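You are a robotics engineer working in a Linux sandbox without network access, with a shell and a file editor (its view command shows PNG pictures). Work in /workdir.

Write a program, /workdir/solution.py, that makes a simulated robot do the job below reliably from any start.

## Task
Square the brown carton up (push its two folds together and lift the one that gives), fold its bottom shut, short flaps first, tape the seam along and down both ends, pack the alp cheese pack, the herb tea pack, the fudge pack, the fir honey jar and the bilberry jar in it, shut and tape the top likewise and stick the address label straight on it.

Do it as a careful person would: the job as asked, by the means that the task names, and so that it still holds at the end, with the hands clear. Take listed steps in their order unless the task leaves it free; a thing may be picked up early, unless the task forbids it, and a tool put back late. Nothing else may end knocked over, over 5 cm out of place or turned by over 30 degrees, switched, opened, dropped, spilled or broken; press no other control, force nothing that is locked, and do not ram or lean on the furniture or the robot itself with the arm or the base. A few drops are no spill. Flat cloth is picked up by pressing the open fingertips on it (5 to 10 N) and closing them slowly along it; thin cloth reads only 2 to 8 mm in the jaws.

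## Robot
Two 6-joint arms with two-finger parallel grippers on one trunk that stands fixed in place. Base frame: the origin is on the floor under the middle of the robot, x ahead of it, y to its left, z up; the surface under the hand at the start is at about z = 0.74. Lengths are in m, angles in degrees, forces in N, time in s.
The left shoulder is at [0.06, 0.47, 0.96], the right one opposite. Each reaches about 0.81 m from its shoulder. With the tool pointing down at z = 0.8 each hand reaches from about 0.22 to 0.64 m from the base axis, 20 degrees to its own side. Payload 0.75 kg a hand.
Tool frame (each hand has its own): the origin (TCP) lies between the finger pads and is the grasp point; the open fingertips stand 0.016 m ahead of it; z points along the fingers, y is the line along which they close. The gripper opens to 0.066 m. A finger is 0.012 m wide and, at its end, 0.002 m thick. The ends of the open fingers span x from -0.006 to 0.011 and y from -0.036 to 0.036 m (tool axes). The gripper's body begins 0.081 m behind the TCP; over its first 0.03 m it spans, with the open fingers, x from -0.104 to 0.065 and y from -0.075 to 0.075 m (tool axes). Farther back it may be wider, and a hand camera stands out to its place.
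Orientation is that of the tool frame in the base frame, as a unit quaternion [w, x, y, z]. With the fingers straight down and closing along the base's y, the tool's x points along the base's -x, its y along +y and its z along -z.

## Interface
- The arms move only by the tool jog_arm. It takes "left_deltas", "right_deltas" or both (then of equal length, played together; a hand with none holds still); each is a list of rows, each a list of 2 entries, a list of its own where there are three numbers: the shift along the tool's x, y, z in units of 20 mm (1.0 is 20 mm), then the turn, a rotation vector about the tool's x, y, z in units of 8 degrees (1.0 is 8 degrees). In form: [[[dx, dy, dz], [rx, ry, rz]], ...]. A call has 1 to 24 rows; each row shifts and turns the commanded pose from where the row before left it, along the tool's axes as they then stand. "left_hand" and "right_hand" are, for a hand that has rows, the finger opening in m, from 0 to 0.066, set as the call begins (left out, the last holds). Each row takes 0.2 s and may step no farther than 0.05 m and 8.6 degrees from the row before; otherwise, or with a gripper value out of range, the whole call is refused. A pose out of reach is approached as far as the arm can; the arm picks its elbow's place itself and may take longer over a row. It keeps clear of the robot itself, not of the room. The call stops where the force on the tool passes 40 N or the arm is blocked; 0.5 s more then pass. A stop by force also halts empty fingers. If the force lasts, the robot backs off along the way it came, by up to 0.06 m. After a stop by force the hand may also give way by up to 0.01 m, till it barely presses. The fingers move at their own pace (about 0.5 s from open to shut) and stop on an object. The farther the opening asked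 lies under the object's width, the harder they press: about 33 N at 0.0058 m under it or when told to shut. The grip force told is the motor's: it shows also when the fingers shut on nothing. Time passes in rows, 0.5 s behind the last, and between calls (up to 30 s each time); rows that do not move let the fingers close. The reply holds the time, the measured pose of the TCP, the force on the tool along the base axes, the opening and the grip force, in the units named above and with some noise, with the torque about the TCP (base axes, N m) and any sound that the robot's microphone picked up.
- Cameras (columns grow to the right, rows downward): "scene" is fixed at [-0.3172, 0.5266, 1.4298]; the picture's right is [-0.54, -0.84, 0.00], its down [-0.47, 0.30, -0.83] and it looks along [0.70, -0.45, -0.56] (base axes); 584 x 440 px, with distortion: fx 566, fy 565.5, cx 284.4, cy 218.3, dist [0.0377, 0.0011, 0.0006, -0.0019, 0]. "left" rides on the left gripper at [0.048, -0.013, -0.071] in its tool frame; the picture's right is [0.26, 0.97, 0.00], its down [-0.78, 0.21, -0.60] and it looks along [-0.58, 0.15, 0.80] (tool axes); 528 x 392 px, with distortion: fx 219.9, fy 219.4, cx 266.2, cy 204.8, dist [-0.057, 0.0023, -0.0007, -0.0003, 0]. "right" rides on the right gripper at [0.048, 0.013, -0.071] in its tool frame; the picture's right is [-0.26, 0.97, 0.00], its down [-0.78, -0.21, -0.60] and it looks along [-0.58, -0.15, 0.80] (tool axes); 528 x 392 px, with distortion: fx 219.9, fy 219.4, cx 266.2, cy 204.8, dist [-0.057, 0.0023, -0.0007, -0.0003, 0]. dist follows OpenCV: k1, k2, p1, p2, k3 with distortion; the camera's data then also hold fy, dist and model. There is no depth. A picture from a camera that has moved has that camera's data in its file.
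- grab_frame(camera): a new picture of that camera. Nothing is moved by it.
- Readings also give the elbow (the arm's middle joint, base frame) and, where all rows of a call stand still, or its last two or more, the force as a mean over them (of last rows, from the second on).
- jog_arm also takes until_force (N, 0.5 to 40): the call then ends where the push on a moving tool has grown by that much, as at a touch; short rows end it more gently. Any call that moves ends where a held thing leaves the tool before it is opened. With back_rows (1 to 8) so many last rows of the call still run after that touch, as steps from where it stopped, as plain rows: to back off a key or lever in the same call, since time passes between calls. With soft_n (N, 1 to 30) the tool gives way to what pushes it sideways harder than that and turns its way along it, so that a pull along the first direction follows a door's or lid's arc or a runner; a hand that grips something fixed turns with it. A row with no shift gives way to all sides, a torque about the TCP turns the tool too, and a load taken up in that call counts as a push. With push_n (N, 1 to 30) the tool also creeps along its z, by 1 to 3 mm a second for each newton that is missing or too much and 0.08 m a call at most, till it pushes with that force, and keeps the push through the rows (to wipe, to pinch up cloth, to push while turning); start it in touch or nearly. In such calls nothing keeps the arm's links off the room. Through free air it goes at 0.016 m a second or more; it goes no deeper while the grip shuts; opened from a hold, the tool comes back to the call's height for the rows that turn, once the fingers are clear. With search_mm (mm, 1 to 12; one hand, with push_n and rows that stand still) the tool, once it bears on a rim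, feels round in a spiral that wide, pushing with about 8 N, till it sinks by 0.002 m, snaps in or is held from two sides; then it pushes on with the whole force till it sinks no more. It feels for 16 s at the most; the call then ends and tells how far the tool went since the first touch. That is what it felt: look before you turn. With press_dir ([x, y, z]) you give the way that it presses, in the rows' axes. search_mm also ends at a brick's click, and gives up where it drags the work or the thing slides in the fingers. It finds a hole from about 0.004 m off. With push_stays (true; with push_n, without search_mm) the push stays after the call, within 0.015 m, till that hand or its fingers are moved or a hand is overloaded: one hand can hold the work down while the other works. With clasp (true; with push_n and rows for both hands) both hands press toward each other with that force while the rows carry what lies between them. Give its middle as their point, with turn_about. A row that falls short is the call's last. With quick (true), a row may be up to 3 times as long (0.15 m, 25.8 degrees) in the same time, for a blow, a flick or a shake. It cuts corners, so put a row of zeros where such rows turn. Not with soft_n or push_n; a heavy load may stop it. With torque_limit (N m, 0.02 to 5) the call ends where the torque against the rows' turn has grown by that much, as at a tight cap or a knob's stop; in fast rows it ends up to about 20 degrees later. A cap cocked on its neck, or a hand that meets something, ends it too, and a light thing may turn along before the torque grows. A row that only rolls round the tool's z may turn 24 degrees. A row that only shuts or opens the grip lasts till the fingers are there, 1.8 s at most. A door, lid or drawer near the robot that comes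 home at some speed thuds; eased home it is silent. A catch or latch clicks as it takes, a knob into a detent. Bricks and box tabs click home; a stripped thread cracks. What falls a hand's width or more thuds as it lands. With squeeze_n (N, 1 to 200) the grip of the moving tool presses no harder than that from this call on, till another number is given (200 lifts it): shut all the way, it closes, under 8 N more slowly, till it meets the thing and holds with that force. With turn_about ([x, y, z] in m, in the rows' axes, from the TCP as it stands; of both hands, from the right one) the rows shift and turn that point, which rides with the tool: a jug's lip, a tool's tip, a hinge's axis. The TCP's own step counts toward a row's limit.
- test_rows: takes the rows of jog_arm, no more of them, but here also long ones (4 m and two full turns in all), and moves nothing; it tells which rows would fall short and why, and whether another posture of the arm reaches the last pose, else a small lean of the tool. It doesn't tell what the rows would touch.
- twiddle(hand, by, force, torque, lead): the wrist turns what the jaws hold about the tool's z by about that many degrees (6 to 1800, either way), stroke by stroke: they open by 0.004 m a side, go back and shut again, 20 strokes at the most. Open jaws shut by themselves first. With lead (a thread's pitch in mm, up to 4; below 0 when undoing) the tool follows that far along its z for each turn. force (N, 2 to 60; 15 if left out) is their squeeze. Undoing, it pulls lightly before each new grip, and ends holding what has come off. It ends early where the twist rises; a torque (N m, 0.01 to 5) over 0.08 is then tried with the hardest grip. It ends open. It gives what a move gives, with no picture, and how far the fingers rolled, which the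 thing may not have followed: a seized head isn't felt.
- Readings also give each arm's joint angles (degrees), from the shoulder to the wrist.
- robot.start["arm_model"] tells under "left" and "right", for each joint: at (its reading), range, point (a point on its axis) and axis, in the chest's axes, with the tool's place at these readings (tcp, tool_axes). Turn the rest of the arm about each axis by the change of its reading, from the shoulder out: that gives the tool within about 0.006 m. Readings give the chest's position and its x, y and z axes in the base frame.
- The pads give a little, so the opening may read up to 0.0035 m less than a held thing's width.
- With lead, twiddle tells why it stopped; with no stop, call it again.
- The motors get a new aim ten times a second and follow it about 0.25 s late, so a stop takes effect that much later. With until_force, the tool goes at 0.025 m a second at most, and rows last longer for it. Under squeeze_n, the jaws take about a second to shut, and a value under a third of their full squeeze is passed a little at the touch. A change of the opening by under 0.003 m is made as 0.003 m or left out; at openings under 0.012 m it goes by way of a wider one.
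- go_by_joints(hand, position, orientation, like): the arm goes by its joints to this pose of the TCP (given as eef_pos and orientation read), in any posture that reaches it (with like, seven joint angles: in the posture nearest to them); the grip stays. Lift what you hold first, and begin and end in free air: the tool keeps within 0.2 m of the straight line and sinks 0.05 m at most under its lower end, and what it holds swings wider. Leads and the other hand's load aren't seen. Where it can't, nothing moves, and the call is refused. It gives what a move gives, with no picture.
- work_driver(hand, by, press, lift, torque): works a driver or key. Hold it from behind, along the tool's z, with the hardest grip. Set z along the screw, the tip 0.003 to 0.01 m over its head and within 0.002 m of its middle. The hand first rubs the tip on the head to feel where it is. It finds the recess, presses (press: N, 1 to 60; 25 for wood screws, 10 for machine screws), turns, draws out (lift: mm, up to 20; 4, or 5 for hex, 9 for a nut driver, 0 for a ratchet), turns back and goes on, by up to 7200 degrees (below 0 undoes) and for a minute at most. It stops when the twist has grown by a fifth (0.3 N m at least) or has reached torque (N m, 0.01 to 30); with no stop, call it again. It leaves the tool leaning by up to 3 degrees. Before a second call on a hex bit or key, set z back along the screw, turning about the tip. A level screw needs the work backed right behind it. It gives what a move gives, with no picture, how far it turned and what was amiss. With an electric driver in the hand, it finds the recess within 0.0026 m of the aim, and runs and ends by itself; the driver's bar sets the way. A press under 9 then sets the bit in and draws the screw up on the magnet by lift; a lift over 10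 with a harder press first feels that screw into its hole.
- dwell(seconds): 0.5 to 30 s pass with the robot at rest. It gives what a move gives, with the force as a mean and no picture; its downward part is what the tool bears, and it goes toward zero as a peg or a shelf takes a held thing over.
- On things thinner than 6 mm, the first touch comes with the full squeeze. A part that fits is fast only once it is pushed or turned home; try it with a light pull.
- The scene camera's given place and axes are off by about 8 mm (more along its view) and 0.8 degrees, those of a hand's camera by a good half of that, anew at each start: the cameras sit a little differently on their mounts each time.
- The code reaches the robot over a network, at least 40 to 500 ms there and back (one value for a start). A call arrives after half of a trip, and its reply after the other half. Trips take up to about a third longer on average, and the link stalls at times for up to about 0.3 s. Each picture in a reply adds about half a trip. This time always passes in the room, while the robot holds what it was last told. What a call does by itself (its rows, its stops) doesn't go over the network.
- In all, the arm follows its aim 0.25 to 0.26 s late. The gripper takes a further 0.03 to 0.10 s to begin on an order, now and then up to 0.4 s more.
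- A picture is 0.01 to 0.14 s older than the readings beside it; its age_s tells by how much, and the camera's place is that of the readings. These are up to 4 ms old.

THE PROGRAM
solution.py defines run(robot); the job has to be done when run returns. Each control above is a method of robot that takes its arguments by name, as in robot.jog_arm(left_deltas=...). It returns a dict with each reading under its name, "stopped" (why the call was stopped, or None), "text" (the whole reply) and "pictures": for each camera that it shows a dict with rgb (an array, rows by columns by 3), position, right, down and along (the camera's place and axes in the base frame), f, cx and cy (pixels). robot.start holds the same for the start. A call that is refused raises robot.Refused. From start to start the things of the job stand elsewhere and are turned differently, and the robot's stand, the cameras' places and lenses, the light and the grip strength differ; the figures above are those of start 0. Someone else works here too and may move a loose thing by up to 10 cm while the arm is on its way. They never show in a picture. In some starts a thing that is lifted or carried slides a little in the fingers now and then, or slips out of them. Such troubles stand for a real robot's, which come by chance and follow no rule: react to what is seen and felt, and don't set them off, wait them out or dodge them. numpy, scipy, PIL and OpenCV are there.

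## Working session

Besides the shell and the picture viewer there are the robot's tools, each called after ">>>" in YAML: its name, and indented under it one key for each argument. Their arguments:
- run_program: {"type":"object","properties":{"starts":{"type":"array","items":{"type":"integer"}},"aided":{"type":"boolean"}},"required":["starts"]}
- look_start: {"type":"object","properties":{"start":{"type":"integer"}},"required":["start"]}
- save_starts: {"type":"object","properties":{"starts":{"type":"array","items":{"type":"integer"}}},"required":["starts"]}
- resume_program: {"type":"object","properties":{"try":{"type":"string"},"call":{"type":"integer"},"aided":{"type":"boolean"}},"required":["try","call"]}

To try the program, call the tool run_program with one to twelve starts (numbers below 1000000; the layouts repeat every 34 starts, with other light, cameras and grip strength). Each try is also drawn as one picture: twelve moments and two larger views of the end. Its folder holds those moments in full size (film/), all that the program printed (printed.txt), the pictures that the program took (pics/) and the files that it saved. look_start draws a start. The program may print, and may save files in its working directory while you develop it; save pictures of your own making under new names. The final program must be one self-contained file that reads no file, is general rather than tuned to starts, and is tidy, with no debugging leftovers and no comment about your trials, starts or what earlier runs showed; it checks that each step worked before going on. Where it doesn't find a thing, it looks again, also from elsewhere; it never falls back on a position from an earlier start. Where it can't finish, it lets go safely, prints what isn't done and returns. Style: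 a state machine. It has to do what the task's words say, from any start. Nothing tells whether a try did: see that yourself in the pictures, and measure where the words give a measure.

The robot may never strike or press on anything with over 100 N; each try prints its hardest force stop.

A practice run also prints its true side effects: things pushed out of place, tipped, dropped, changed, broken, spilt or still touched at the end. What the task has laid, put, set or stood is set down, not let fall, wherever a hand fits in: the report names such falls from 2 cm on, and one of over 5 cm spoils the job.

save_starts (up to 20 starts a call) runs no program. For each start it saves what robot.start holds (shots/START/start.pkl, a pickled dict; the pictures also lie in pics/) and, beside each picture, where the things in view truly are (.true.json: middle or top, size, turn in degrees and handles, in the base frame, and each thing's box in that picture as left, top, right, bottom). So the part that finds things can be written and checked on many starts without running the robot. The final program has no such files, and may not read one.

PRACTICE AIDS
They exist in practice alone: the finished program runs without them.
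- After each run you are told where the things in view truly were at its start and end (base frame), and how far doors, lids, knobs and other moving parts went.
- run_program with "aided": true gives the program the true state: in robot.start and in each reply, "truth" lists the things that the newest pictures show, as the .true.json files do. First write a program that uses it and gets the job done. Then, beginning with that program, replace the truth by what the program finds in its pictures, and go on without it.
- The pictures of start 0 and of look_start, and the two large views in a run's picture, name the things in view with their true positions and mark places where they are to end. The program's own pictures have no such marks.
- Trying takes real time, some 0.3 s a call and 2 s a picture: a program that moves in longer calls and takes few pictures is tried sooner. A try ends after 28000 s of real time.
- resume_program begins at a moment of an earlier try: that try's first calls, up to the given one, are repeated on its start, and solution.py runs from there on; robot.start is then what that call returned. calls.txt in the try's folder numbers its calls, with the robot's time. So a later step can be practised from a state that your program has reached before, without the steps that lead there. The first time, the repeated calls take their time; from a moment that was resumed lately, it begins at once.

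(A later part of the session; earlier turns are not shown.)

```bash
cd /workdir; cat src/p6_shut.py src/p7_pack.py src/p9_job.py src/dev.py exp/j.py exp/r.py
```

```text
# ---------------------------------------------------------------- shutting and taping

FLAP_OPTIONS = list(itertools.product((0, -0.025, 0.025), (-0.1, 0.1, 0.35, 0.65), (-0.2, 0.05, 0.3, 0.55, 0.8), range(0, 360, 45)))
LEG = 0.06                  # how far the tape runs down either end
GUN_WEIGHT = 5
GUN_DROOP = 48              # the gun turns in the jaws by its own weight, till its handle meets the palm
GUN_BALLS = vec((0, 0, 0.014, 0.016), (0, 0, 0.044, 0.016), (-0.03, 0.015, 0.029, 0.033), (-0.065, 0.03, 0.029, 0.033),
                *[(*(ROLL + 0.025 * heading(a))[:2], 0.029, 0.037) for a in (0, 90, 180, 270)],
                (-0.17, 0.035, 0.015, 0.02), (-0.17, 0.06, 0.015, 0.02))


def fingertip_on(point, normal, axes):
    """The pose in which the shut fingertips just touch a board whose middle plane passes through a point."""
    return at_tip(point + (BOARD / 2 + np.abs(normal @ axes[:, :2]) @ (0.006, 0.002)) * normal, axes)


def flap_dislike(along, out, aside, _):
    return 4 * abs(along) + 0.5 * np.hypot(out, aside)


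def gun_in_hand(droop=GUN_DROOP, shift=(0, 0, 0)):
    grip = np.linalg.inv(on_table(0, 0, 0)) @ gun_grip((0, 0, 0))
    return pose(vec(0.002, 0, 0.006) + shift, spin(Y, -droop)) @ np.linalg.inv(grip)


def gun_arc(place):
    """The hand's way up from the lying tape gun, round its nose while that still rests on the table."""
    return [shifted(gun_grip(place), ahead * heading(place[2]) + up * Z)
            for ahead, up in ((0, 0), (0.003, 0.03), (0.02, 0.09), (0.05, 0.15), (0.05, 0.25))]


def gun_turns():
    """The poses in which the tape gun is turned before it is tilted. Tipped past upright, it would swing in the jaws."""
    return [pose((0.42, -0.33, 1.06), gun_grip((0, 0, yaw))[:3, :3]) for yaw in (-60, -118)]


def roller_at(carton, along, up, tilt):
    """The gun's frame with its roller over the seam, up above the carton's top, and its handle tilted ahead."""
    return carton.frame @ pose((along, 0, TOP + up), spin(Y, tilt) @ np.column_stack([-Z, -X, Y])) @ pose(-ROLLER)


class Shut(SetUp):
    """The steps that fold the flaps at the carton's upper end and tape them down."""

    packed = False
    swerve = 0.0            # how far beside the seam the roller is aimed, so that it runs on it

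    def push_flaps(self, flaps, stages, force, hold):
        """Pushes two facing flaps at once, so that the pushes cancel, and holds them while their creases set.

        stages holds the flaps' angles on the way, each with the radius at which they are pushed.
        """
        carton, body = self.carton, self.body
        inward = np.sign(stages[-1][0] - stages[0][0])

        def away(arm, stage):
            return inward * carton.normal(flaps[arm], stage[0])

        def hand(arm, stage, *option):
            return self.finger_at_flap(arm, flaps[arm], *stage, inward, *option)

        def ranking(arm):
            others = [block for k, block in enumerate(carton.panel_blocks[:8]) if k != 4 + flaps[arm]]
            return self.ranked(arm, lambda *option: [shifted(hand(arm, stages[0], *option), 0.04 * Z)]
                               + [hand(arm, stage, *option) for stage in stages[::3]], FLAP_OPTIONS,
                               self.blocks(carton=False) + others, flap_dislike, gap=0)

        chosen = self.choose_pair(*map(ranking, self.arms), 0, lambda left, right: 25 * abs(left[0] - right[0]))
        ways = {arm: [hand(arm, stage, *option) for stage in stages] for arm, option in chosen.items()}
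        self.approach({arm: shifted(way[0], 0.015 * away(arm, stages[0])) for arm, way in ways.items()},
                      dict.fromkeys(ways, 0), dict.fromkeys(ways, 0.04 * Z), self.confirm_carton)
        body.move({arm: way[:-2] for arm, way in ways.items()}, step=0.01, rest=0)
        body.move({arm: way[-2:] for arm, way in ways.items()}, step=0.01, rest=hold,
                  push={arm: -force * away(arm, stages[-1]) for arm in ways})
        say('held', true_box(), [((a.where - a.target)[:3, 3] * 1000).round() for a in self.arms])
        body.move({arm: way[-2:3:-1] for arm, way in ways.items()}, step=0.015, rest=0, push=dict.fromkeys(ways, 0 * Z))
        body.move({arm: shifted(arm.target, 0.05 * Z) for arm in ways})

    def finger_at_flap(self, arm, flap, angle, radius, inward, along, out, aside, roll):
        """The shut hand on a flap's outer (inward = 1) or inner face, leaning outward and toward its own shoulder."""
        carton = self.carton
        outward, crease = carton.outward(flap), carton.outward(flap + 1)
        lean = out * outward + aside * crease * np.sign(crease @ (arm.shoulder - carton.frame[:3, 3]))
        axes = axes_from(-Z - lean * np.interp(angle, (90, 140), (1, 0.6)), carton.outward(roll / 90))
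        return fingertip_on(carton.on_flap(flap, angle, radius, along), inward * carton.normal(flap, angle), axes)

    def fold_short_flaps(self):
        """Folds them in far past level, since they spring back by two fifths. The goods limit that at the top."""
        self.inspect(0.025)
        enough = 68 if self.packed else 83
        for deepest in (128, 134, None) if self.packed else (150, 157, None):
            angles = self.carton.upper[::2]
            if min(angles) >= enough:
                return
            if deepest is None:
                raise Trouble("the short flaps don't stay down")
            stages = [(angle, np.interp(angle, (-20, 10, 90, 115), (0.075, 0.06, 0.06, 0.042)))
                      for angle in np.linspace(min(angles) - 6, deepest, 10)]
            self.push_flaps({self.left: 0, self.right: 2}, stages, 2, 12)
            self.carton.upper[::2], self.carton.shear = 0.59 * deepest, 90
            self.inspect(flaps=(8, 5, 8, 5), search=np.arange(60, 94, 2))

    def fold_long_flaps(self):
        self.inspect()
        for last in False, False, True:
            angles = self.carton.upper[1::2]
            if min(angles) > 46:
                return
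            if last:
                raise Trouble("the long flaps don't stay down")
            stages = [(angle, np.interp(angle, (-40, 0), (0.078, 0.055))) for angle in np.linspace(min(angles) - 4, 91, 10)]
            self.push_flaps({self.left: 3, self.right: 1}, stages, 7, 12)
            self.carton.upper[:] = 90, 54, 90, 54
            self.inspect(flaps=(1, 8, 1, 8))

    def hold_gun(self, held):
        """Notes how the tape gun sits in the right hand, or that it has left it."""
        right, self.held = self.right, held
        right.load = NO_LOAD if held is None else np.c_[carry(held, GUN_BALLS[:, :3]), GUN_BALLS[:, 3]]
        right.push_point = FINGERTIP * Z if held is None else carry(held, ROLLER)
        right.weight, right.upward, right.max_tilt = (0, -Z, 120) if held is None else (GUN_WEIGHT, held[:3, 2], 96)

    def fetch_gun(self):
        self.take_gun(180)
        self.loose.remove(self.gun)
        self.hold_gun(gun_in_hand())
        self.body.move({self.right: gun_arc(self.gun.place)[1:]}, step=0.015, rest=5, squeeze_n=14)
        self.body.move({self.right: gun_turns()}, step=0.02, rest=0, squeeze_n=200)

    def return_gun(self):
        right, arc = self.right, gun_arc(self.gun_home)
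        self.travel({right: gun_turns()[-1]})
        self.body.move({right: [gun_turns()[0], arc[-1]]}, step=0.02, rest=0)
        self.body.move({right: arc[-2::-1]}, step=0.01, rest=3)
        self.hold_gun(None)
        self.gun.place = self.gun_home
        self.loose.append(self.gun)
        self.leave_gun()

    def roller(self, along, up, tilt):
        return shifted(roller_at(self.carton, along, up, tilt), self.swerve * self.carton.frame[:3, 1]) @ np.linalg.inv(self.held)

    def sight_gun(self):
        """Sees the tape gun and the carton together, so that the roller comes down right on the seam."""
        point, seam = carry(self.carton.frame, (-0.14, 0, 0.08)), azimuth(self.carton.frame[:3, 0])
        views = self.look(point, 0.3, {self.left: seam - vec(90, 75, 60)}, elevations=(40, 50, 60))
        views += self.look(point, 0.3, {self.left: seam - vec(20, 0, -15)}, elevations=(40, 50, 60))[:1]
        self.find_carton(views, 0.006, 3, 1, (1, 4, 1, 4))

        def held(values):
            return nudge(values[3:]) @ gun_in_hand(values[0], (values[1], 0, values[2]))

        result = fit(views, lambda values: placed(self.right.where @ held(values), GUN), "anything",
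                     np.r_[GUN_DROOP, np.zeros(8)], (6, 0.012, 0.006, 0.002, 0.002, 0.002, 1, 1, 1), 0.03,
                     hiders=np.concatenate([self.carton.shape, self.hiders(self.gun)]))
        say('gun', result.values, round(result.support, 2), result.marks, true_gun(self))
        if result.support < 0.15:
            raise Trouble("the tape gun does not show in the hand")
        self.hold_gun(held(result.values))

    def press_down(self, hands, gap, force, rollers):
        """The left hand comes down on the carton's top in the easiest of some poses, given in the carton's frame.

        rollers are stages that the tape gun goes through meanwhile.
        """
        left, frame = self.left, self.carton.frame
        other = self.right.balls(self.right.joints([self.roller(*stage) for stage in rollers])[0])
        other = other[0].reshape(1, -1, 3), np.tile(other[1], len(rollers))
        goal = frame @ self.choose(left, lambda hand: [shifted(frame @ hand, 0.06 * Z), frame @ hand], zip(hands),
                                   self.blocks(carton=False), gap=gap, other=other)[0]
        self.approach({left: shifted(goal, 0.008 * Z)}, {left: gap}, {left: 0.06 * Z}, step=0.01)
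        self.body.move({left: shifted(goal, 0.003 * Z)}, rows=4, rest=2, push={left: -force * Z})

    def lift_left(self):
        left = self.left
        self.body.move({left: shifted(left.where, 0.02 * Z) @ pose(-0.04 * Z)}, step=0.01, push={left: 0 * Z})

    def roll(self, stages, force, step=0.006, rest=1):
        """Leads the roller through stages (along, up, tilt), pushing along and up with the two forces given."""
        right, axes = self.right, self.carton.frame[:3, :3]
        self.body.move({right: [self.roller(*stage) for stage in stages]}, step=step, turn=3, rest=rest,
                       push={right: axes @ (force[0], 0, force[1])})
        aside = within(self.carton.frame, carry(right.where, right.push_point))[1]
        self.swerve = np.clip(self.swerve - 0.6 * aside, -0.015, 0.015)
        heard = self.body.sounds[:]; self.body.sounds.clear(); self.snap('scene'); say(np.round(stages[-1], 3), true_gun(self), heard)

    def tape(self):
        """Holds the long flaps down and draws the tape up the far end, along the seam and down the near end."""
        body, left, right = self.body, self.left, self.right
        wall, top = END + ROLLER_RADIUS, ROLLER_RADIUS
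        if self.held is None:
            self.fetch_gun()
        self.swerve = 0.0
        self.travel({right: self.roller(-wall - 0.04, -0.02, 0)})
        self.sight_gun()
        self.press_down([at_tip(vec(0.08, 0, TOP), axes_from(-Z - lean * X, Y) @ spin(Z, roll))
                         for lean in (0.55, 0.4) for roll in ROLLS], OPEN, 11, [(-0.045, top, 8)])
        self.roll([(-wall - 0.012, -LEG, -3)], (0, 0), 0.012)
        body.trim(right)
        self.roll([(-wall, -LEG, -3)], (3, 0), 0.003, 3)
        self.roll([(-wall, 0, 0)], (3, 0))
        self.roll([(-wall, top + 0.004, 2)], (0, 0), 0.003)
        body.trim(right, tolerance=0.004)
        self.roll([(-END + 0.002, top + 0.004, 4)], (0, 0), 0.004)
        self.roll([(-END + 0.006, top, 5)], (0, -9), 0.002)
        self.roll([(-0.085, top, 8)], (0, -9))
        self.roll([(-0.045, top, 8)], (0, -9))
        self.lift_left()
        self.carton.upper[:] = 90
        self.press_down([at_tip(vec(0, -0.066, TOP), leaning(lean, toward) @ spin(Z, roll))
                         for lean, toward in ((42, -65), (48, -75)) for roll in ROLLS], 0, 11,
                        [(-0.045, top, 8), (0.02, top, 20), (0.07, top, 32)])
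        for along, tilt in (0.02, 20), (0.07, 32), (END - 0.004, 48):
            self.roll([(along, top, tilt)], (0, -9))
        self.roll([(END + 0.007, top + 0.002, 54), (wall + 0.002, top, 58), (wall + 0.005, 0.005, 60),
                   (wall + 0.003, -0.002, 63)], (0, 0), 0.004)
        for up in -0.01, -0.035, -LEG:
            self.roll([(wall, up, 63)], (-3, 0), 0.005)
        self.roll([(wall + 0.015, -LEG, 58), (wall + 0.03, -0.04, 50), (wall + 0.04, -0.01, 40)], (0, 0), 0.008)
        self.roll([(wall + 0.045, 0.05, 25), (wall, 0.08, 20)], (0, 0), 0.012)
        self.lift_left()


# ---------------------------------------------------------------- turning over and packing

FLOOR = -HINGES[0] + BOARD / 2
GRIP_DEPTH = 0.019
# Where the goods go, along and across the seam. They stand staggered, which leaves room for the fingers.
SLOTS = {"herb tea pack": (0.06, 0.03), "alp cheese pack": (-0.06, 0.033), "fudge pack": (0, -0.033),
         "fir honey jar": (0.059, -0.049), "bilberry jar": (-0.059, -0.049)}


def clasping(frame, arm, pitch, height, back=0.0, swing=0, roll=0):
    """The open hand with one of the carton's upright corners between its fingertips."""
    slant = (52 if arm.name == "left" else 45) + swing
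    outward, across = heading(-slant), heading(90 - slant)
    point = vec(END, -SIDE, height) + (back - OPEN / 2 * sin(2 * slant)) * outward + OPEN / 2 * cos(2 * slant) * across
    axes = spin(across, pitch) @ axes_from(-outward, -across) @ spin(Z, roll)
    return frame @ pose(axes=spin(Z, 90 + 90 * arm.mirror)) @ at_tip(point, axes)


def diagonal(frame):
    """The direction from the corner that the right hand clasps to that of the left."""
    return frame[:3, :3] @ unit(vec(END, -SIDE, 0))


def gripping(frame, thing, yaw, tilt):
    """The hand across a thing that stands in a frame."""
    return frame @ at_tip((thing.high[2] - GRIP_DEPTH) * Z, spin(Z, yaw) @ spin(Y, tilt) @ DOWN)


# ---------------------------------------------------------------- the state machine

class Job(Shut):
    STATES = ["survey", "make_room", "square", "true_up", "stand_up", "fold_short_flaps", "fold_long_flaps", "tape", "return_gun"]

    def __init__(self, robot):
        super().__init__(robot)
        self.state = self.STATES[0]

    def step(self):
        following = getattr(self, self.state)()
        self.state = following or (self.STATES + ["done"])[self.STATES.index(self.state) + 1]

# ================================================================ development wrapper
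import pickle, time, traceback, io, os
np.set_printoptions(precision=3, suppress=True, linewidth=200)
class Tap:
    def __init__(s, robot):
        s.robot, s.start, s.Refused, s.n, s.truth, s.shots, s.last, s.fresh = robot, robot.start, robot.Refused, 0, {}, [], robot.start, []
        s.keep(robot.start)
    def keep(s, r):
        if 'truth' in r: s.fresh = r['truth']
        for t in r.get('truth') or []: s.truth[t['name']] = dict(t, n=s.n)
        if 'left_eef_pos' in r: s.last = r
    def __getattr__(s, name):
        f = getattr(s.robot, name)
        def call(**k):
            r = f(**k); s.n += 1; s.keep(r)
            if 'left_eef_pos' in r: LOG.append(dict(n=s.n, t=r['time'], truth=r.get('truth'), stopped=r['stopped'], heard=r.get('heard'), text=r['text'][:600] if any('reach' in x for x in r) else '', **{h: dict(pos=r[h+'_eef_pos'], quat=r[h+'_orientation'], q=r[h+'_joint angles'], F=r[h+'_contact_force'], gap=r[h+'_finger_gap'], aim=a.aim.copy(), off=a.offsets.copy(), push=a.push.copy()) for h, a in zip(('left','right'), BODY[0].arms)}))
            if r.get('heard') and VERBOSE: print('      heard', s.n, r['heard'])
            if name == 'grab_frame':
                b = BODY[0]
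                s.shots.append(dict(n=s.n, cam=k['camera'], truth=r.get('truth'), read=[a.read.copy() for a in b.arms], gap=[b.opening(a) for a in b.arms], load=[a.load for a in b.arms], offsets=[a.offsets.copy() for a in b.arms]))
            return r
        return call
class Dump(pickle.Pickler):
    def persistent_id(s, o):
        if isinstance(o, Tap): return 'tap'
        if isinstance(o, type) and globals().get(o.__name__) is o and o.__module__ == Tap.__module__: return o.__name__
class Load(pickle.Unpickler):
    def persistent_load(s, name): return TAP[0] if name == 'tap' else globals()[name]
TAP, BODY, LOG, VERBOSE = [], [], [], False
_init = Body.__init__
def _body(s, robot): BODY[:] = [s]; _init(s, robot)
Body.__init__ = _body
def run(robot):
    TAP[:] = [Tap(robot)]; t0 = time.time()
    try: main(TAP[0])
    except Exception as e: print('EXC', repr(e)[:300], [(f.name, f.lineno) for f in traceback.extract_tb(e.__traceback__)][2:])
    pickle.dump(TAP[0].shots, open('shots.pkl', 'wb')); pickle.dump(LOG, open('log.pkl', 'wb')); print(f'calls {TAP[0].n} real {time.time()-t0:.0f}s cpu {time.process_time():.0f}s'); print(' ' * 6000)

def say(*a): print(f'[{TAP[0].n} {BODY[0].reply["time"]:.0f}s]',' '.join(' '.join(map(str,a)).split()).replace('[ ','[').replace('. ',' ').replace('.]',']'))
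def wall(): return ([t['now'] for t in TAP[0].fresh if t['name'] in('brown carton left wall','brown carton right wall')]+[None])[0]
def true_box():
    T={t['name'][13:]:t for t in TAP[0].fresh or [] if t['name'].startswith('brown carton')}
    V={'back bottom flap':(-.056,0,.08675),'front bottom flap':(-.056,0,-.08675),'back top flap':(.056,0,.08675),'front top flap':(.056,0,-.08675),
       'left bottom flap':(-.052,.12175,0),'right bottom flap':(-.052,-.12175,0),'left top flap':(.052,.12175,0),'right top flap':(.052,-.12175,0)}
    a=[(V[k],T[k]['pivot']) for k in V if k in T]
    if len(a)<3: return 'unseen'
    m=np.array([x[0] for x in a]); w=np.array([x[1] for x in a]); R=Rotation.align_vectors(w-w.mean(0),m-m.mean(0))[0].as_matrix(); c=w.mean(0)-R@m.mean(0)
    ax=[t['axis'] for k,t in T.items() if k[:4] in('back','fron') and 'flap' in k]
    return f"{c} az {wrap(azimuth(vec(*ax[0]))-90,180)+90 if ax else 0:.0f} up {R[2,0]:.2f} "+' '.join(f"{k[0]}{k.split()[1][0].upper()}{t['now']:.0f}" for k,t in sorted(T.items()) if 'now' in t and abs(t['now'])>1.5)
_found=Carton.found
def found(s,views,*a):
    c,r=_found(s,views,*a); say('  box',c.frame[:3,3],f'az {wrap(azimuth(c.frame[:3,0])-90,180)+90:.0f} sh {c.shear:.0f}',c.upper.round(),f'sup {r.support:.2f}','| true',true_box())
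    FITS.append(dict(n=TAP[0].n,k=len(views),frame=c.frame,shear=c.shear,upper=c.upper.copy(),lower=c.lower,before=(s.frame,s.shear,s.upper.copy()),args=a)); return c,r
Carton.found=found; FITS=[]
_find=Thing.find
def find(s,views,*a):
    ok=_find(s,views,*a); t=TAP[0].truth.get(s.name if 'gun' not in s.name else 'red tape gun')
    if len(views)<10 or not ok: say('  thing',s.name,ok and s.place,ok and np.round(s.last,2),t and (t['centre'],t.get('yaw')))
    return ok
Thing.find=find
def drive(robot,resume=None,until='done',state=None):
    if resume:
        robot.n=resume[1]; job=Load(open(f'/workdir/runs/{resume[0]}/snap_{resume[1]}.pkl','rb')).load(); BODY[:]=[job.body]
        for a in job.arms:
            for k,v in Arm(a.name).__dict__.items(): a.__dict__.setdefault(k,v)
        if state: job.state=state
    else: job=Job(robot)
    try:
        while job.state not in(until,'done'):
            Dump(open(f'snap_{robot.n}.pkl','wb')).dump(job); say(job.state); job.step()
        Dump(open(f'snap_{robot.n}.pkl','wb')).dump(job); say('end')
    finally:
        pickle.dump(dict(fits=FITS,offsets=[a.offsets for a in job.arms],cams=[(c.correction,c.table_colour) for c in job.cameras.values()]),open('extra.pkl','wb'))
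    return job
def true_carton(job):
    T={t['name'][13:]:t for t in TAP[0].fresh or [] if t['name'].startswith('brown carton')}
    V={'back bottom flap':(-.056,0,.08675),'front bottom flap':(-.056,0,-.08675),'back top flap':(.056,0,.08675),'front top flap':(.056,0,-.08675),
       'left bottom flap':(-.052,.12175,0),'right bottom flap':(-.052,-.12175,0),'left top flap':(.052,.12175,0),'right top flap':(.052,-.12175,0)}
    P={'':(0,0,-.08675),'back wall':(0,0,.08675),'left wall':(0,.12175,0),'right wall':(0,-.12175,0)}
    a=[(V[k],T[k]['pivot']) for k in V if k in T]+[(P[k],T[k]['centre']) for k in P if k in T]
    if len(a)<3: return None
    m=np.array([x[0] for x in a]); w=np.array([x[1] for x in a]); R=Rotation.align_vectors(w-w.mean(0),m-m.mean(0))[0].as_matrix(); c=w.mean(0)-R@m.mean(0)
    x=R[:,1]*np.sign(R[:,1]@job.carton.frame[:3,0]); z=R[:,0]*np.sign(R[:,0]@job.carton.frame[:3,2])
    return pose(c,np.column_stack([x,np.cross(z,x),z]))
def true_gun_frame(job):
    t=[t for t in TAP[0].fresh or [] if t['name']=='red tape gun']
    if not t: return None
    t=t[0]; c=vec(*t['centre']); v=c-vec(*t['handles'][0]); y=-job.right.where[:3,1]
    R=Rotation.align_vectors([unit(v),y],[unit(vec(0.094,0.0163,0)),Y],weights=[10,1])[0].as_matrix()
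    return pose(c-R@vec(-0.141,0.051,0.029),R)
def true_gun(job):
    G,C=true_gun_frame(job),true_carton(job)
    if G is None or C is None: return 'unseen'
    b=within(job.carton.frame,carry(job.right.where@job.held,ROLLER))-TOP*Z
    fl=[round(t['now']) for t in TAP[0].fresh if 'flap' in t['name'] and t['name'][13:17] in('back','fron') and ('top' if job.packed else 'bottom') in t['name']]
    return f"true {((within(C,carry(G,ROLLER))-TOP*Z)*1000).round()} own {(b*1000).round()} axis {(C[:3,:3].T@G[:3,2]).round(2)} box {(C[:3,3]*1000).round()} {azimuth(C[:3,0]):.0f} up {C[2,2]:.3f} {fl} F {(job.body.force(job.right)@C[:3,:3]).round()} {(job.body.force(job.left)@C[:3,:3]).round()} {job.body.reply.get('heard') or ''}"
def mark(job): Dump(open(f'snap_{TAP[0].n}.pkl','wb')).dump(job); say('mark')
def main(robot): drive(robot)
def main(robot):
    j=drive(robot,('062_start4',223),until='tape',state='tape'); c=j.carton; wall=END+ROLLER_RADIUS
    for a,z,g in (0.015,-0.06,60),(0.03,-0.04,50),(0.04,-0.01,40),(0.045,0.01,35),(0.045,0.03,30),(0.045,0.05,25),(0.045,0.07,20),(0,0.09,20): j.roll([(wall+a,z,g)],(0,0),0.008)
    j.lift_left(); j.return_gun()
    j.look(carry(c.frame,(0.12,0,0.02)),0.25,{j.left:(100,120,140)},elevations=(20,30,40))
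    j.look(carry(c.frame,(-0.12,0,0.02)),0.25,{j.right:(-100,-80,-60)},elevations=(20,30,40)); mark(j)
```

View /workdir/start0/pics/000_scene.png

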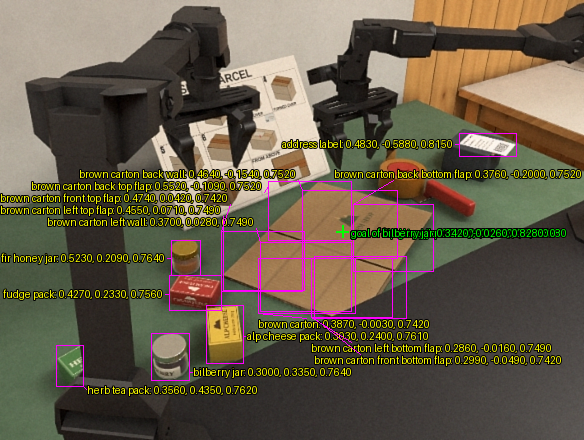

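```bash
cd /workdir; for f in exp/e1[4-9].py exp/e2[0-5].py; do echo "== $f $(wc -l < $f)"; head -c 300 $f; echo; done; cat tools/log.sh tools/mk.sh tools/ed.py; cat tools/off.py
```

```text
== exp/e14.py 27
def run(robot):
    b=Bot(robot,DQ1).resume('026_start1',128); b.gsign=-1
    b.go('left',b.aim('left')[0]+A(0.022,-0.008,0.004),F={'left':(0,0,-10)},rows=4,hold=2); b.show()
    b.pic('scene','left','right'); c,B=box_true(b); box_show(b); t=unit(B[:,1]*A(1,1,0)); c=A(c[0],c[1],0.941); l=np.cross(Z,
== exp/e15.py 13
def run(robot):
    b=Bot(robot,DQ1).resume('028_start1',154); k=T(b); t=k.t; k.st('start')
    b.by('left',0.015*Z,rows=5,F={'left':(0,0,0)},hold=3); k.st('left off')
    b.go('left',*look_pose('left',(0.2,0.17,1.0),(0.27,-0.04,0.92),-Z),hold=1); b.pic('left'); k.st('left away')
    for s,g in((0.0
== exp/e16.py 18
def run(robot):
    b=Bot(robot,DQ1).resume('029_start1',159); k=T(b); t=k.t; k.st('start')
    R=lean(42,80,0); p=k.c-0.0*t-0.066*k.l
    q=ik('left',*tip(p+0.05*Z-0.03*k.l,R),b.qt['left'])[0]; print(q,b.qt['left'])
    b.jgo({'left':ik('left',*tip(p+0.08*Z-0.1*k.l,R),q)[0]},left_hand=0); b.go('lef
== exp/e17.py 10
def run(robot):
    b=Bot(robot,DQ1).resume('030_start1',167); k=T(b); t=k.t; k.rel=(A(0.142,0.033,0.145),k.rel[1]); k.st('start')
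    for s,z,g,f in((0.128,0.0125,42,0),(0.136,0.010,45,0),(0.14,0.003,48,0),(0.138,-0.005,50,1),(0.136,-0.012,52,2),(0.136,-0.02,52,3),(0.136,-0.03,52,3),(0.136,-0.04,52
== exp/e18.py 16
def run(robot):
    b=Bot(robot,DQ1).resume('031_start1',176); k=T(b); t=k.t; k.rel=(A(0.140,0.033,0.147),k.rel[1]); k.st('start')
    for z,g,f in((-0.03,52,6),(-0.01,52,6),(-0.045,52,6),(-0.045,52,9),(-0.01,52,9),(-0.01,70,6),(-0.045,70,6)):
        b.go('right',*k.at(0.136,z,g),step=0.004,rows=3,
== exp/e19.py 6
def run(robot):
    b=Bot(robot,DQ1); b.n=209
    b.by('left',(0,0.02,0.08),step=0.015)
    b.jgo({'right':ik('right',A(0.3,-0.4,1.05),DOWN)[0],'left':ik('left',A(0.3,0.6,1.0),DOWN)[0]})
    b.jgo({'right':ik('right',*look_pose('right',(0.53,-0.29,1.03),(0.47,-0.14,0.83),Z),b.qt['right'])[0]}); b.pi
== exp/e20.py 15
def main(robot):
    b=Bot(robot,DQ1).resume('034_start1',214); b.pic('scene','right'); c,B=box_true(b); box_show(b)
    UP={'left':1,'right':1}; FL={'left':0,'right':0}; AL={'left':52,'right':45}
    hand=lambda h,c,B,p,back=0: vhand(h,c,B,p,UP[h],back,AL[h])
    b.jgo({'right':ik('right',A(0.4,-0.
== exp/e21.py 27
def main(robot):
    b=Bot(robot,DQ1).resume('037_start1',224); b.pic('scene','right','left'); c,B=box_true(b)
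    AL={'left':52,'right':45}
    hand=lambda h,c,B,p,back=0: vhand(h,c,B,p,1,back,AL[h])
    def F(B,f): d=B@unit((0,0.1235,0.0885)); return {'left':-f*d,'right':f*d}
    b.stay(hold=3,lef
== exp/e22.py 6
def main(robot):
    b=Bot(robot,DQ1).resume('039_start1',268)
    p=A(0.33,0.12,1.1)
    b.jgo({'left':ik('left',p,DOWN,flip=0)[0],'right':ik('right',*look_pose('right',(0.33,-0.12,1.17),(0.33,0.12,1.13),-Z),flip=0)[0]},left_hand=0.066,right_hand=0.066,hold=2); b.pic('right')
    b.go('left',p,Rz(-
== exp/e23.py 7
def main(robot):
    b=Bot(robot,DQ1).resume('039_start1',268)
    b.jgo({'left':ik('left',A(0.3,0.3,1.1),DOWN,flip=0)[0],'right':ik('right',A(0.3,-0.3,1.1),DOWN,flip=0)[0]},left_hand=0.066,right_hand=0.066)
    for eye,at,up in(((0.3,-0.45,0.99),(0.39,-0.45,0.8),-X),((0.39,-0.28,0.9),(0.39,-0.45,0.
== exp/e24.py 16
def lab(b,tag):
    t=[t for t in b.last_truth() if t['name']=='address label']
    print(tag,b.n,[[v for k,v in x.items() if k not in('name','box')] for x in t],'tip',b.tipat('right').round(3),b.force('right').round(),b.r['right_finger_gap'],b.r.get('heard'))
def main(robot):
    b=Bot(robot,DQ1).r
== exp/e25.py 22
def lab(b,tag):
    t=[t for t in b.last_truth() if t['name']=='address label']
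    print(tag,b.n,[[v for k,v in x.items() if k not in('name','box','size')] for x in t],'tip',b.tipat('right').round(3),b.force('right').round(),b.force('left').round(),b.r['right_finger_gap'],b.r.get('heard'))
def main
#!/bin/bash
# usage: log.sh [run-number] [tail lines]
cd /workdir; n=${1:-$(ls runs | tail -1 | cut -c1-3)}; [ "$n" = "-" ] && n=$(ls runs | tail -1 | cut -c1-3)
for d in runs/${n}_*; do echo "## $d"; grep -v '^\s*$' $d/printed.txt | tail -${2:-40} | cut -c1-${3:-230}; done
#!/bin/bash
cd /workdir; cat src/p[0-9]_*.py src/dev.py exp/$1.py > solution.py; python3 -m pyflakes solution.py 2>/dev/null | grep -v -e 'imported but unused' -e 'redefinition' | head; python3 -c "import ast;ast.parse(open('solution.py').read())"
def rep(f,a,b):
    f='/workdir/src/'+f; s=open(f).read(); assert s.count(a)==1,(f,s.count(a),a[:60]); open(f,'w').write(s.replace(a,b))
def between(f,a,z,b):
    f='/workdir/src/'+f; s=open(f).read(); assert s.count(a)==1,(f,s.count(a),a[:60]); i=s.index(a); j=s.index(z,i+1) if z else len(s); open(f,'w').write(s[:i]+b+s[j:])
"""offline access to a run's pictures"""
import sys,glob,json,pickle,time,os
exec(''.join(open(f).read() for f in sorted(glob.glob('/workdir/src/p[0-9]_*.py'))))
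np.set_printoptions(precision=3,suppress=True,linewidth=220)
def rawpic(f):
    d=json.load(open(f[:-4]+'.json')); d['rgb']=cv2.imread(f)[...,::-1].copy(); return d
class Rig:
    def __init__(s,run):
        s.dir=f'/workdir/runs/{run}'; s.shots=pickle.load(open(s.dir+'/shots.pkl','rb'))
        files=sorted((f for f in glob.glob(s.dir+'/pics/*.png') if not os.path.basename(f).startswith('000_')),key=lambda f:int(os.path.basename(f).split('_')[0]))
        s.files=files[len(files)-len(s.shots):]
        s.arms=[Arm('left'),Arm('right')]; s.cams=[Camera('left',s.arms[0]),Camera('right',s.arms[1]),Camera('scene')]
        s.truth={t['name']:t for e in s.shots for t in e['truth'] or []}
    def view(s,k):
        e=s.shots[k]
        for a,q,l in zip(s.arms,e['read'],e['load']): a.read=q; a.load=l
        v=View([c for c in s.cams if c.name==e['cam']][0],rawpic(s.files[k]),s.arms,e['gap']); v.truth={t['name']:t for t in e['truth'] or []}; v.n=e['n']; return v
def flat_true(T):
    c=T['brown carton']; a=c['yaw']+90; return np.r_[(vec(*c['centre'])-0.085*heading(a+90))[:2],a]
def draw(v,shapes,colour=None,col=(255,0,255)):
    im=v.rgb[...,::-1].copy()
    if colour: im=(im*(0.35+0.65*v.likeness(colour)[...,None])).astype(np.uint8)
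    im[(v.open==0)&(np.indices(v.open.shape).sum(0)%4==0)]=(160,60,0)
    for sh in shapes:
        f,p,w=rim_marks(sh,0.006); loc=placed(np.linalg.inv(v.frame()),sh); P=np.einsum('nk,nkj->nj',p,loc[f]); u=v.pixels(P)
        ok=(P[:,2]>0.02)&(first_hit(loc,v.rays(u))>P[:,2]-0.006)
        for x,y in u[ok]:
            if 0<=x<im.shape[1]-1 and 0<=y<im.shape[0]-1: cv2.circle(im,(int(round(x*8)),int(round(y*8))),7,col,-1,cv2.LINE_AA,3)
    return im
def sheet(ims,cols,scale=0.6,name='/workdir/tmp/m.png'):
    w,h=int(528*scale),int(392*scale); ims=[cv2.resize(i,(w,h),interpolation=cv2.INTER_AREA) for i in ims]; ims+=[ims[0]*0]*(-len(ims)%cols)
    cv2.imwrite(name,np.vstack([np.hstack(ims[i:i+cols]) for i in range(0,len(ims),cols)]))
def survey(st):
    cal=pickle.load(open('/workdir/tmp/cal.pkl','rb'))[st]; r=Rig(f'044_start{st}')
    for a,o in zip(r.arms,cal[0]): a.offsets=o
    for c,(k,t) in zip(r.cams,cal[1]): c.correction,c.table_colour=k,t
    r.V=[r.view(k) for k in range(len(r.shots))]; r.flat=cal[2]; r.fix=on_table(*cal[2])@np.linalg.inv(on_table(*flat_true(r.truth))); return r
def crop(v,shapes,centre,size=0.2,out=380,colour=None):
    loc=within(v.frame(),centre); u=v.pixels(loc); k=out/(2*size*v.focus[0]/np.linalg.norm(loc)); M=np.array([[k,0,out/2-k*u[0]],[0,k,out/2-k*u[1]]])
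    im=v.rgb[...,::-1]
    if colour: im=(im*(0.35+0.65*v.likeness(colour)[...,None])).astype(np.uint8)
    im=cv2.warpAffine(np.ascontiguousarray(im),M,(out,out),flags=cv2.INTER_CUBIC)
    for sh in shapes:
        f,p,w=rim_marks(sh,size/35); L=placed(np.linalg.inv(v.frame()),sh); P=np.einsum('nk,nkj->nj',p,L[f]); q=v.pixels(P)
        ok=(P[:,2]>0.02)&(first_hit(L,v.rays(q))>P[:,2]-0.004)
        for x,y in np.clip(q[ok]*k+M[:,2],-99,9999): cv2.circle(im,(int(x*8),int(y*8)),7,(255,255,0),-1,cv2.LINE_AA,3)
    return im
def tiles(ims,cols,name='/workdir/tmp/m.png'):
    ims=list(ims)+[ims[0]*0]*(-len(ims)%cols); cv2.imwrite(name,np.vstack([np.hstack(ims[i:i+cols]) for i in range(0,len(ims),cols)]))
def nearest(V,p,n):
    def cost(v):
        loc=within(v.frame(),p); return np.linalg.norm(loc)/v.focus[0]*220+9*(v.sample(v.open,v.pixels(loc)[None])[0]<.9 or loc[2]<0)+0.2*np.linalg.norm(loc[:2])/np.linalg.norm(loc)
    return sorted(V,key=cost)[:n]
import types
def fake(st,cls):
    sys.path.insert(0,'/workdir/tools'); import layouts as LY
    L=pickle.load(open('/workdir/tmp/lay.pkl','rb'))[st]; T={**L['T'],**LY.layout(st)}; c=cls(types.SimpleNamespace(start=pickle.load(open(f'/workdir/shots/{st}/start.pkl','rb'))))
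    o,_,_,a=LY.carton(T); c.flat=np.r_[o,a]; c.loose=[]; c.missing=[]
    for g in c.goods+[c.gun,c.label]:
        t=T.get(g.name if g is not c.gun else 'red tape gun')
        if not t: c.missing.append(g.name); continue
        F=on_table(*t['centre'][:2],t['yaw']+90*(g is c.label))
        if g is c.gun: F=F@pose((0.141,-0.051,0))
        g.place=np.r_[F[:2,3],wrap(azimuth(F[:3,0]))]; c.loose.append(g)
    foot=T['leaflet']['centre'][0]-0.115 if 'leaflet' in T else 0.66
    c.edge=foot-0.42; c.fixed=[Block.spanning((0,-0.36,-0.1),(0.2,0.36,0.31),pose((foot-0.01,0,TABLE),spin(Y,22)))]
    if L['leaflet'] is not None: c.edge=L['edge']; c.fixed[0].frame=L['leaflet']
    if c.gun.place is None: c.gun.place=c.flat+(0.18,-0.34,0); c.gun.place[2]=0; c.loose.append(c.gun)
    c.gun_home=c.gun.place
    for a in c.arms: a.aim=RESTING.copy()
    return c
class _Load(pickle.Unpickler):
    def persistent_load(s,name): return None if name=='tap' else globals()[name]
def snap(run,n): return _Load(open(f'/workdir/runs/{run}/snap_{n}.pkl','rb')).load()
def say(*a): print(' '.join(' '.join(map(str,a)).split()).replace('[ ','[').replace('. ',' ').replace('.]',']'))
def rig(run):
    r=Rig(run); ex=pickle.load(open(r.dir+'/extra.pkl','rb'))
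    for a,o in zip(r.arms,ex['offsets']): a.offsets=o
    for c,(k,t) in zip(r.cams,ex['cams']): c.correction,c.table_colour=k,t
    r.fits=ex['fits']; r.upto=lambda n,k=3:[r.view(i) for i in [i for i,e in enumerate(r.shots) if e['n']<=n][-k:]]; return r
```

```bash
cd /workdir; cat exp/e20.py exp/e21.py exp/e24.py exp/e25.py; grep -n "def vhand" -A8 exp/*.py src/xlib.py | head -30; cat tmp/t7.py
```

```text
def main(robot):
    b=Bot(robot,DQ1).resume('034_start1',214); b.pic('scene','right'); c,B=box_true(b); box_show(b)
    UP={'left':1,'right':1}; FL={'left':0,'right':0}; AL={'left':52,'right':45}
    hand=lambda h,c,B,p,back=0: vhand(h,c,B,p,UP[h],back,AL[h])
    b.jgo({'right':ik('right',A(0.4,-0.42,1.1),DOWN)[0]})
    pre={h:ik(h,hand(h,c,B,-35,0.06)[0]+0.06*Z,hand(h,c,B,-35)[1],flip=FL[h])[0] for h in SIDE}
    b.jgo({'left':np.r_[30,-5,100,pre['left'][3:]],'right':np.r_[0,0,80,pre['right'][3:]]},left_hand=0.05,right_hand=0.05)
    b.jgo(pre); b.both(*[hand(h,c,B,-35,0.02) for h in SIDE],hold=1); b.pic('scene','left','right'); box_show(b)
    def F(B,f): d=B@unit((0,0.1235,0.0885)); return {'left':-f*d,'right':f*d}
    b.both(*[hand(h,c,B,-35) for h in SIDE],rows=8,hold=2,F=F(B,7)); b.show('clasp'); box_show(b)
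    P=turn_path(c,B,1,A(0.37,-0.03,0.97),90,A(0.37,-0.02,0.806),90)
    for a,e in((1,2),(2,6),(6,16),(16,26),(26,36),(36,41),(41,42)):
        b.path({h:[hand(h,*p) for p in P[a:e]] for h in SIDE},step=0.015,F=F(P[e-1][1],7),hold=1); b.pic('scene'); c,B=box_true(b); print(e,(c-P[e-1][0]).round(3),np.degrees(Rot.from_matrix(B@P[e-1][1].T).as_rotvec()).round(),b.force('left').round(),b.force('right').round())
    c,B,p=P[-1]; c=c-0.007*Z
    b.both(*[hand(h,c,B,p) for h in SIDE],rows=4,hold=2); b.both(*[hand(h,c,B,p,0.01) for h in SIDE],rows=6,F=F(B,0)); b.both(*[hand(h,c,B,p,0.06) for h in SIDE]); b.pic('scene','left','right'); box_show(b)
def main(robot):
    b=Bot(robot,DQ1).resume('037_start1',224); b.pic('scene','right','left'); c,B=box_true(b)
    AL={'left':52,'right':45}
    hand=lambda h,c,B,p,back=0: vhand(h,c,B,p,1,back,AL[h])
    def F(B,f): d=B@unit((0,0.1235,0.0885)); return {'left':-f*d,'right':f*d}
    b.stay(hold=3,left_hand=0.066,right_hand=0.066)
    b.both(*[hand(h,c,B,-35) for h in SIDE],rows=10,hold=2,F=F(B,13))
    P=turn_path(c,B,1,A(0.37,-0.03,0.97),90,A(0.37,-0.02,0.804),90)
    for a,e in((1,6),(6,21),(21,36),(36,42)):
        b.path({h:[hand(h,*p) for p in P[a:e]] for h in SIDE},step=0.015,F=F(P[a][1],13),hold=1); b.pic('scene'); c,B=box_true(b); print(e,(c-P[e-1][0]).round(3),np.degrees(Rot.from_matrix(B@P[e-1][1].T).as_rotvec()).round(),b.force('left').round(),b.force('right').round(),[b.r[h+'_finger_force'] for h in SIDE])
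    b.lax=1; c,B,p=P[-1]; c=c-0.007*Z
    b.both(*[hand(h,c,B,p) for h in SIDE],rows=4,hold=2); b.both(*[hand(h,c,B,p,0.005) for h in SIDE],rows=6,F=F(B,0)); b.both(*[hand(h,c,B,p,0.06) for h in SIDE]); b.pic('scene','left','right'); box_show(b)
    c,B=box_true(b); b.lax=0
    b.path({h:[(b.aim(h)[0]+0.12*Z+0.03*Y*-SIDE[h],b.aim(h)[1])] for h in SIDE})
    def pinch(c,B,up=0): return c+B@A(0.11+up,0.12175,0),frame(-Z,B[:,1])
    q=ik('left',*pinch(c,B,0.08),flip=0)[0]; b.jgo({'left':q,'right':ik('right',A(0.3,-0.3,1.05),DOWN)[0]},left_hand=0.04)
    b.go('left',*pinch(c,B),hold=1,step=0.015); b.grip('left',0)
    az=np.degrees(np.arctan2(B[1,1],B[0,1])); c1=A(0.375,-0.03,c[2])
    b.path({'left':[pinch(c+(c1-c)*k,Rz((140-az)*k)@B,0.002) for k in np.linspace(0.1,1,10)]},hold=2); b.grip('left',0.04); b.by('left',0.08*Z); b.pic('scene','left','right'); box_show(b)
    c,B=box_true(b); u,v=B[:,1],B[:,2]; print(v)
    sd={'left':-1,'right':1}; Rt={'left':frame(-Z-0.5*u,-v),'right':frame(-Z,v)}
    def f(th,up=0,r=0.06): return [tip(flap_tip(c,B,1,sd[h]*Z,th,r,0.0,-0.016)+up*Z,Rt[h]) for h in SIDE]
    b.jgo({h:ik(h,*p,flip=0)[0] for h,p in zip(SIDE,f(10,0.08))},left_hand=0,right_hand=0); b.both(*f(10),hold=1)
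    for top in(-40,-80):
        b.path({h:[f(t)[i] for t in (-10,-40,top)] for i,h in enumerate(SIDE)},step=0.015,hold=15); b.pic('scene'); box_show(b); print(b.force('left').round(),b.force('right').round())
        b.path({h:[f(t)[i] for t in (-40,-10,10)] for i,h in enumerate(SIDE)},step=0.015,hold=2); b.pic('scene'); box_show(b)
    b.both(*f(10,0.08)); b.pic('scene','left','right')
def lab(b,tag):
    t=[t for t in b.last_truth() if t['name']=='address label']
    print(tag,b.n,[[v for k,v in x.items() if k not in('name','box')] for x in t],'tip',b.tipat('right').round(3),b.force('right').round(),b.r['right_finger_gap'],b.r.get('heard'))
def main(robot):
    b=Bot(robot,DQ1).resume('034_start1',214)
    def tool(az,pitch,sg=1): return Rz(az)@Ry(pitch)@frame(X,sg*Z)
    e=A(0.347,-0.431,0.815); az=-65; d0=Rz(az)@X
    R=max((tool(az,35,s) for s in(1,-1)),key=lambda R:-abs(ik('right',*tip(e,R),flip=0)[0][5]))
    b.jgo({'right':ik('right',A(0.3,-0.4,1.05),DOWN,flip=0)[0]})
    q,m=ik('right',*tip(e-0.03*d0+0.1*Z,R),flip=0); print(q,m)
    b.jgo({'right':q},right_hand=0.03); b.go('right',*tip(e-0.035*d0,R),hold=1); b.pic('right'); lab(b,'pre')
    b.go('right',*tip(e,R),step=0.008,hold=1); b.pic('right'); lab(b,'in')
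    b.grip('right',0); b.pic('right'); lab(b,'shut'); b.lax=1
    for d in((0,0,0.01),(0.003,0,0.025),(0.01,0,0.045),(0.025,0,0.07),(0.04,0,0.1),(0.04,0,0.16)):
        b.go('right',*tip(e+A(*d),R),step=0.006,hold=1); b.pic('right'); lab(b,d)
    b.pic('scene')
def lab(b,tag):
    t=[t for t in b.last_truth() if t['name']=='address label']
    print(tag,b.n,[[v for k,v in x.items() if k not in('name','box','size')] for x in t],'tip',b.tipat('right').round(3),b.force('right').round(),b.force('left').round(),b.r['right_finger_gap'],b.r.get('heard'))
def main(robot):
    b=Bot(robot,DQ1).resume('042_start1',235); b.pic('scene'); c,B=box_true(b); box_show(b)
    u=unit(B[:,1]*A(1,1,0)); l=np.cross(Z,u); azu=np.degrees(np.arctan2(u[1],u[0])); c=A(c[0],c[1],0.941); print(azu)
    sg=np.sign(b.aim('right')[1][2,1])
    def tool(az,pitch): return Rz(az)@Ry(pitch)@frame(X,sg*Z)
    m=c+0.04*l; e=m-0.046*u+0.019*l; R=tool(azu-65,20); print('want',m)
    q,mm=ik('right',*tip(e+0.09*Z,R),flip=0); print(q,mm,b.qt['right'])
    b.by('right',0.08*Z)
    ql=ik('left',*look_pose('left',(0.27,0.08,1.09),m,-Z),flip=0); print(ql)
    b.jgo({'right':q,'left':ql[0]},left_hand=0.066); b.pic('left','scene'); lab(b,'above'); b.lax=1
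    for z in(0.06,0.04,0.025,0.012,0.006):
        b.go('right',*tip(e+z*Z,R),step=0.006,hold=1); b.pic('left'); lab(b,z)
    RL=lean(35,90); p=m+0.035*u
    b.jgo({'left':ik('left',*tip(p+0.06*Z,RL),flip=0)[0]},left_hand=0); b.go('left',*tip(p+0.003*Z,RL),step=0.01,hold=2,F={'left':(0,0,-8)}); b.pic('scene'); lab(b,'pressed')
    b.grip('right',0.012); b.pic('right'); lab(b,'open')
    for k in(0.015,0.03,0.06):
        b.go('right',*tip(e+0.008*Z-k*unit(R[:,2]*A(1,1,0)),R),step=0.005,hold=1); b.pic('right'); lab(b,k)
    b.go('right',*tip(e+0.05*Z-0.1*unit(R[:,2]*A(1,1,0)),R))
    b.go('left',*tip(p+0.06*Z,RL),rows=6,F={'left':(0,0,0)}); b.jgo({'left':ql[0]},left_hand=0.066); b.pic('left','scene'); lab(b,'end')
src/xlib.py:216:def vhand(h,c,B,pitch,up,back=0.0,al=35.6,w=0.066,wc=0.02):
src/xlib.py-217-    """hand with a box corner in its open jaws; up: +1 camera toward the box's top"""
src/xlib.py-218-    s=-SIDE[h]; ca,sa=np.cos(np.radians(al)),np.sin(np.radians(al)); d=s*A(0,ca,sa); e=s*A(0,sa,-ca)
src/xlib.py-219-    p=A(wc,0,0)+s*A(0,0.1235,0.0885)-d*(ca*sa*w-back)+e*w*(ca*ca-sa*sa)/2
src/xlib.py-220-    R=frame_x(-d,up*X); R=rot(np.cross(d,X),pitch)@R
src/xlib.py-221-    return tip(c+B@p,B@R)
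src/xlib.py-222-def solve(h,poses,flip):
src/xlib.py-223-    q=ik(h,*poses[0],flip=flip)[0]; Q=[]; M=[]
src/xlib.py-224-    for p,R in poses:
import sys; sys.path.insert(0,'/workdir/tools')
from off import *
j=fake(4,Shut); j.loose=[]; r,l=j.right,j.left; j.hold_gun(gun_in_hand(49)); wall=END+ROLLER_RADIUS; j.flat=None
for z in 0.798,:
  for az in 148,155,162:
    print('z',z,'az',az)
    for x in 0.35,0.39,0.42:
        row=[]
        for y in -0.03,0,0.03,0.06:
            j.carton=Carton(pose((x,y,z),spin(Z,az)),90,np.full(4,-50.))
            m=[round(r.joints(j.roller(*s))[1]) for s in ((-wall-0.04,-0.02,0),(-wall,-0.06,-3),(wall,0,63),(wall,-0.06,63),(wall+0.02,0.05,25))]
            t=f'{min(m[:2]):3d} {min(m[2:]):3d}'
            if z<0.8:
                for side in 1,-1:
                    cs=[]
                    for g in j.goods:
                        u,v=SLOTS[g.name]; F=j.carton.frame@pose((u,v*side,FLOOR),spin(Z,90))
                        yaws=(0,180) if 'pack' in g.name else range(0,360,15)
                        ways=[[shifted(gripping(F,g,yaw,tilt),h*Z) for h in (0.13,0.05,0)] for yaw in yaws for tilt in range(-32,33,8)]
                        cs.append(j.rate(l,ways,j.carton.panel_blocks[:8],gap=0.058)[0].min())
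                    t+=' ['+''.join('%x'%min(15,int(c*2)) if c<99 else '-' for c in cs)+']'
            row.append(t)
        print('  x',x,' | '.join(row))
```

```bash
cd /workdir; sed -n 222,241p src/xlib.py; cat tools/layouts.py | head -40; cat runs/039_start1/printed.txt | grep -v '^\s*$' | head -40 | cut -c1-220
```

```text
def solve(h,poses,flip):
    q=ik(h,*poses[0],flip=flip)[0]; Q=[]; M=[]
    for p,R in poses:
        q,m=ik(h,p,R,q); Q.append(q); M.append(min(m,abs(q[4])-5))
    return np.array(Q),min(M)
def turn_path(c0,B0,sgn,mid,az_mid,c1,az1,pitch=35):
    d0=B0@unit((0,0.1235,0.0885)); az0=np.degrees(np.arctan2(d0[1],d0[0])); out=[]
    for k in np.linspace(0,1,6): out.append((c0+(mid-c0)*A(k*k,k*k,k),Rz((az_mid-az0)*k*k)@B0,-pitch*(1-0.5*k)))
    Bm=out[-1][1]; d=Rz(az_mid)@X
    for t in np.arange(6,181,6): out.append((mid,rot(d,sgn*t)@Bm,-0.5*pitch*np.cos(np.radians(t))))
    Be=out[-1][1]
    for k in np.linspace(0,1,7)[1:]: j=1-(1-k)**2; out.append((mid+(c1-mid)*A(j,j,k),Rz((az1-az_mid)*j)@Be,pitch*(0.5+0.5*k)))
    return out

BOT=[]
def run(robot):
    try: main(robot)
    except Exception as e:
        import traceback; print('EXC',repr(e)[:200],[f.lineno for f in traceback.extract_tb(e.__traceback__)])
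    BOT[0].save()
import json,glob,numpy as np
def layout(s):
    T={}
    for f in glob.glob(f'/workdir/shots/{s}/pics/*.true.json'):
        for t in json.load(open(f))['things']: T[t['name']]=t
    return T
def carton(T):
    c=T.get('brown carton') or T['brown carton inside']; a=np.radians(c['yaw']+90); ex=np.array([np.cos(a),np.sin(a)]); ey=np.array([-ex[1],ex[0]])
    o=np.array(c['centre'][:2])-0.085*ey if 'centre' in c else np.array(c['top'][:2])-0.085*ey+0.05*ex
    return o,ex,ey,c['yaw']+90
GOODS=['alp cheese pack','herb tea pack','fudge pack','fir honey jar','bilberry jar']
6 [-0.001 -0.    -0.006] [-3. -2. -3.] [-9. 18.  0.] [  8. -16.  -2.] [0.9, 0.3]
21 [-0.009 -0.002 -0.001] [-1. -2. -0.] [ 4. 13. -3.] [  3. -13.  -5.] [1.5, 0.1]
36 [-0.002 -0.002  0.004] [ 2. -1. -0.] [-2. 20. -3.] [ -4. -19.  -1.] [1.4, 0.6]
42 [ 0.003 -0.005  0.004] [ 1. -2. -0.] [-4. 26.  2.] [ -2. -25.   1.] [1.1, 0.4]
    box [ 0.366 -0.023  0.797] w [ 0. -0.  1.] u [ 0.58  0.82 -0.  ] backB=90 backW=89 frontT=1 leftW=91 rightB=90 rightW=91
    box [ 0.375 -0.026  0.797] w [0. 0. 1.] u [-0.77  0.64  0.  ] backB=90 backW=89 frontT=1 leftB=90 leftT=-1 leftW=91
[-0.6353 -0.7722  0.0015]
    box [ 0.37  -0.031  0.797] w [-0. -0.  1.] u [-0.77  0.64  0.  ] backB=90 backT=-24 backW=89 frontB=90 frontT=-28 leftT=-1 leftW=91
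[  0. -10.  -0.] [7. 9. 0.]
    box [ 0.373 -0.028  0.797] w [-0. -0.  1.] u [-0.76  0.65 -0.  ] backB=90 backT=-10 backW=89 frontB=90 frontT=-13 leftT=-1 leftW=91
    box [ 0.372 -0.029  0.797] w [-0. -0.  1.] u [-0.76  0.65 -0.  ] backB=90 backT=-56 backW=89 frontB=90 frontT=-62 leftT=-1 leftW=91
[-4. -6.  5.] [6. 7. 3.]
    box [ 0.372 -0.029  0.797] w [-0. -0.  1.] u [-0.76  0.66 -0.  ] backB=90 backT=-30 backW=89 frontB=90 frontT=-33 leftT=-1 leftW=91
```

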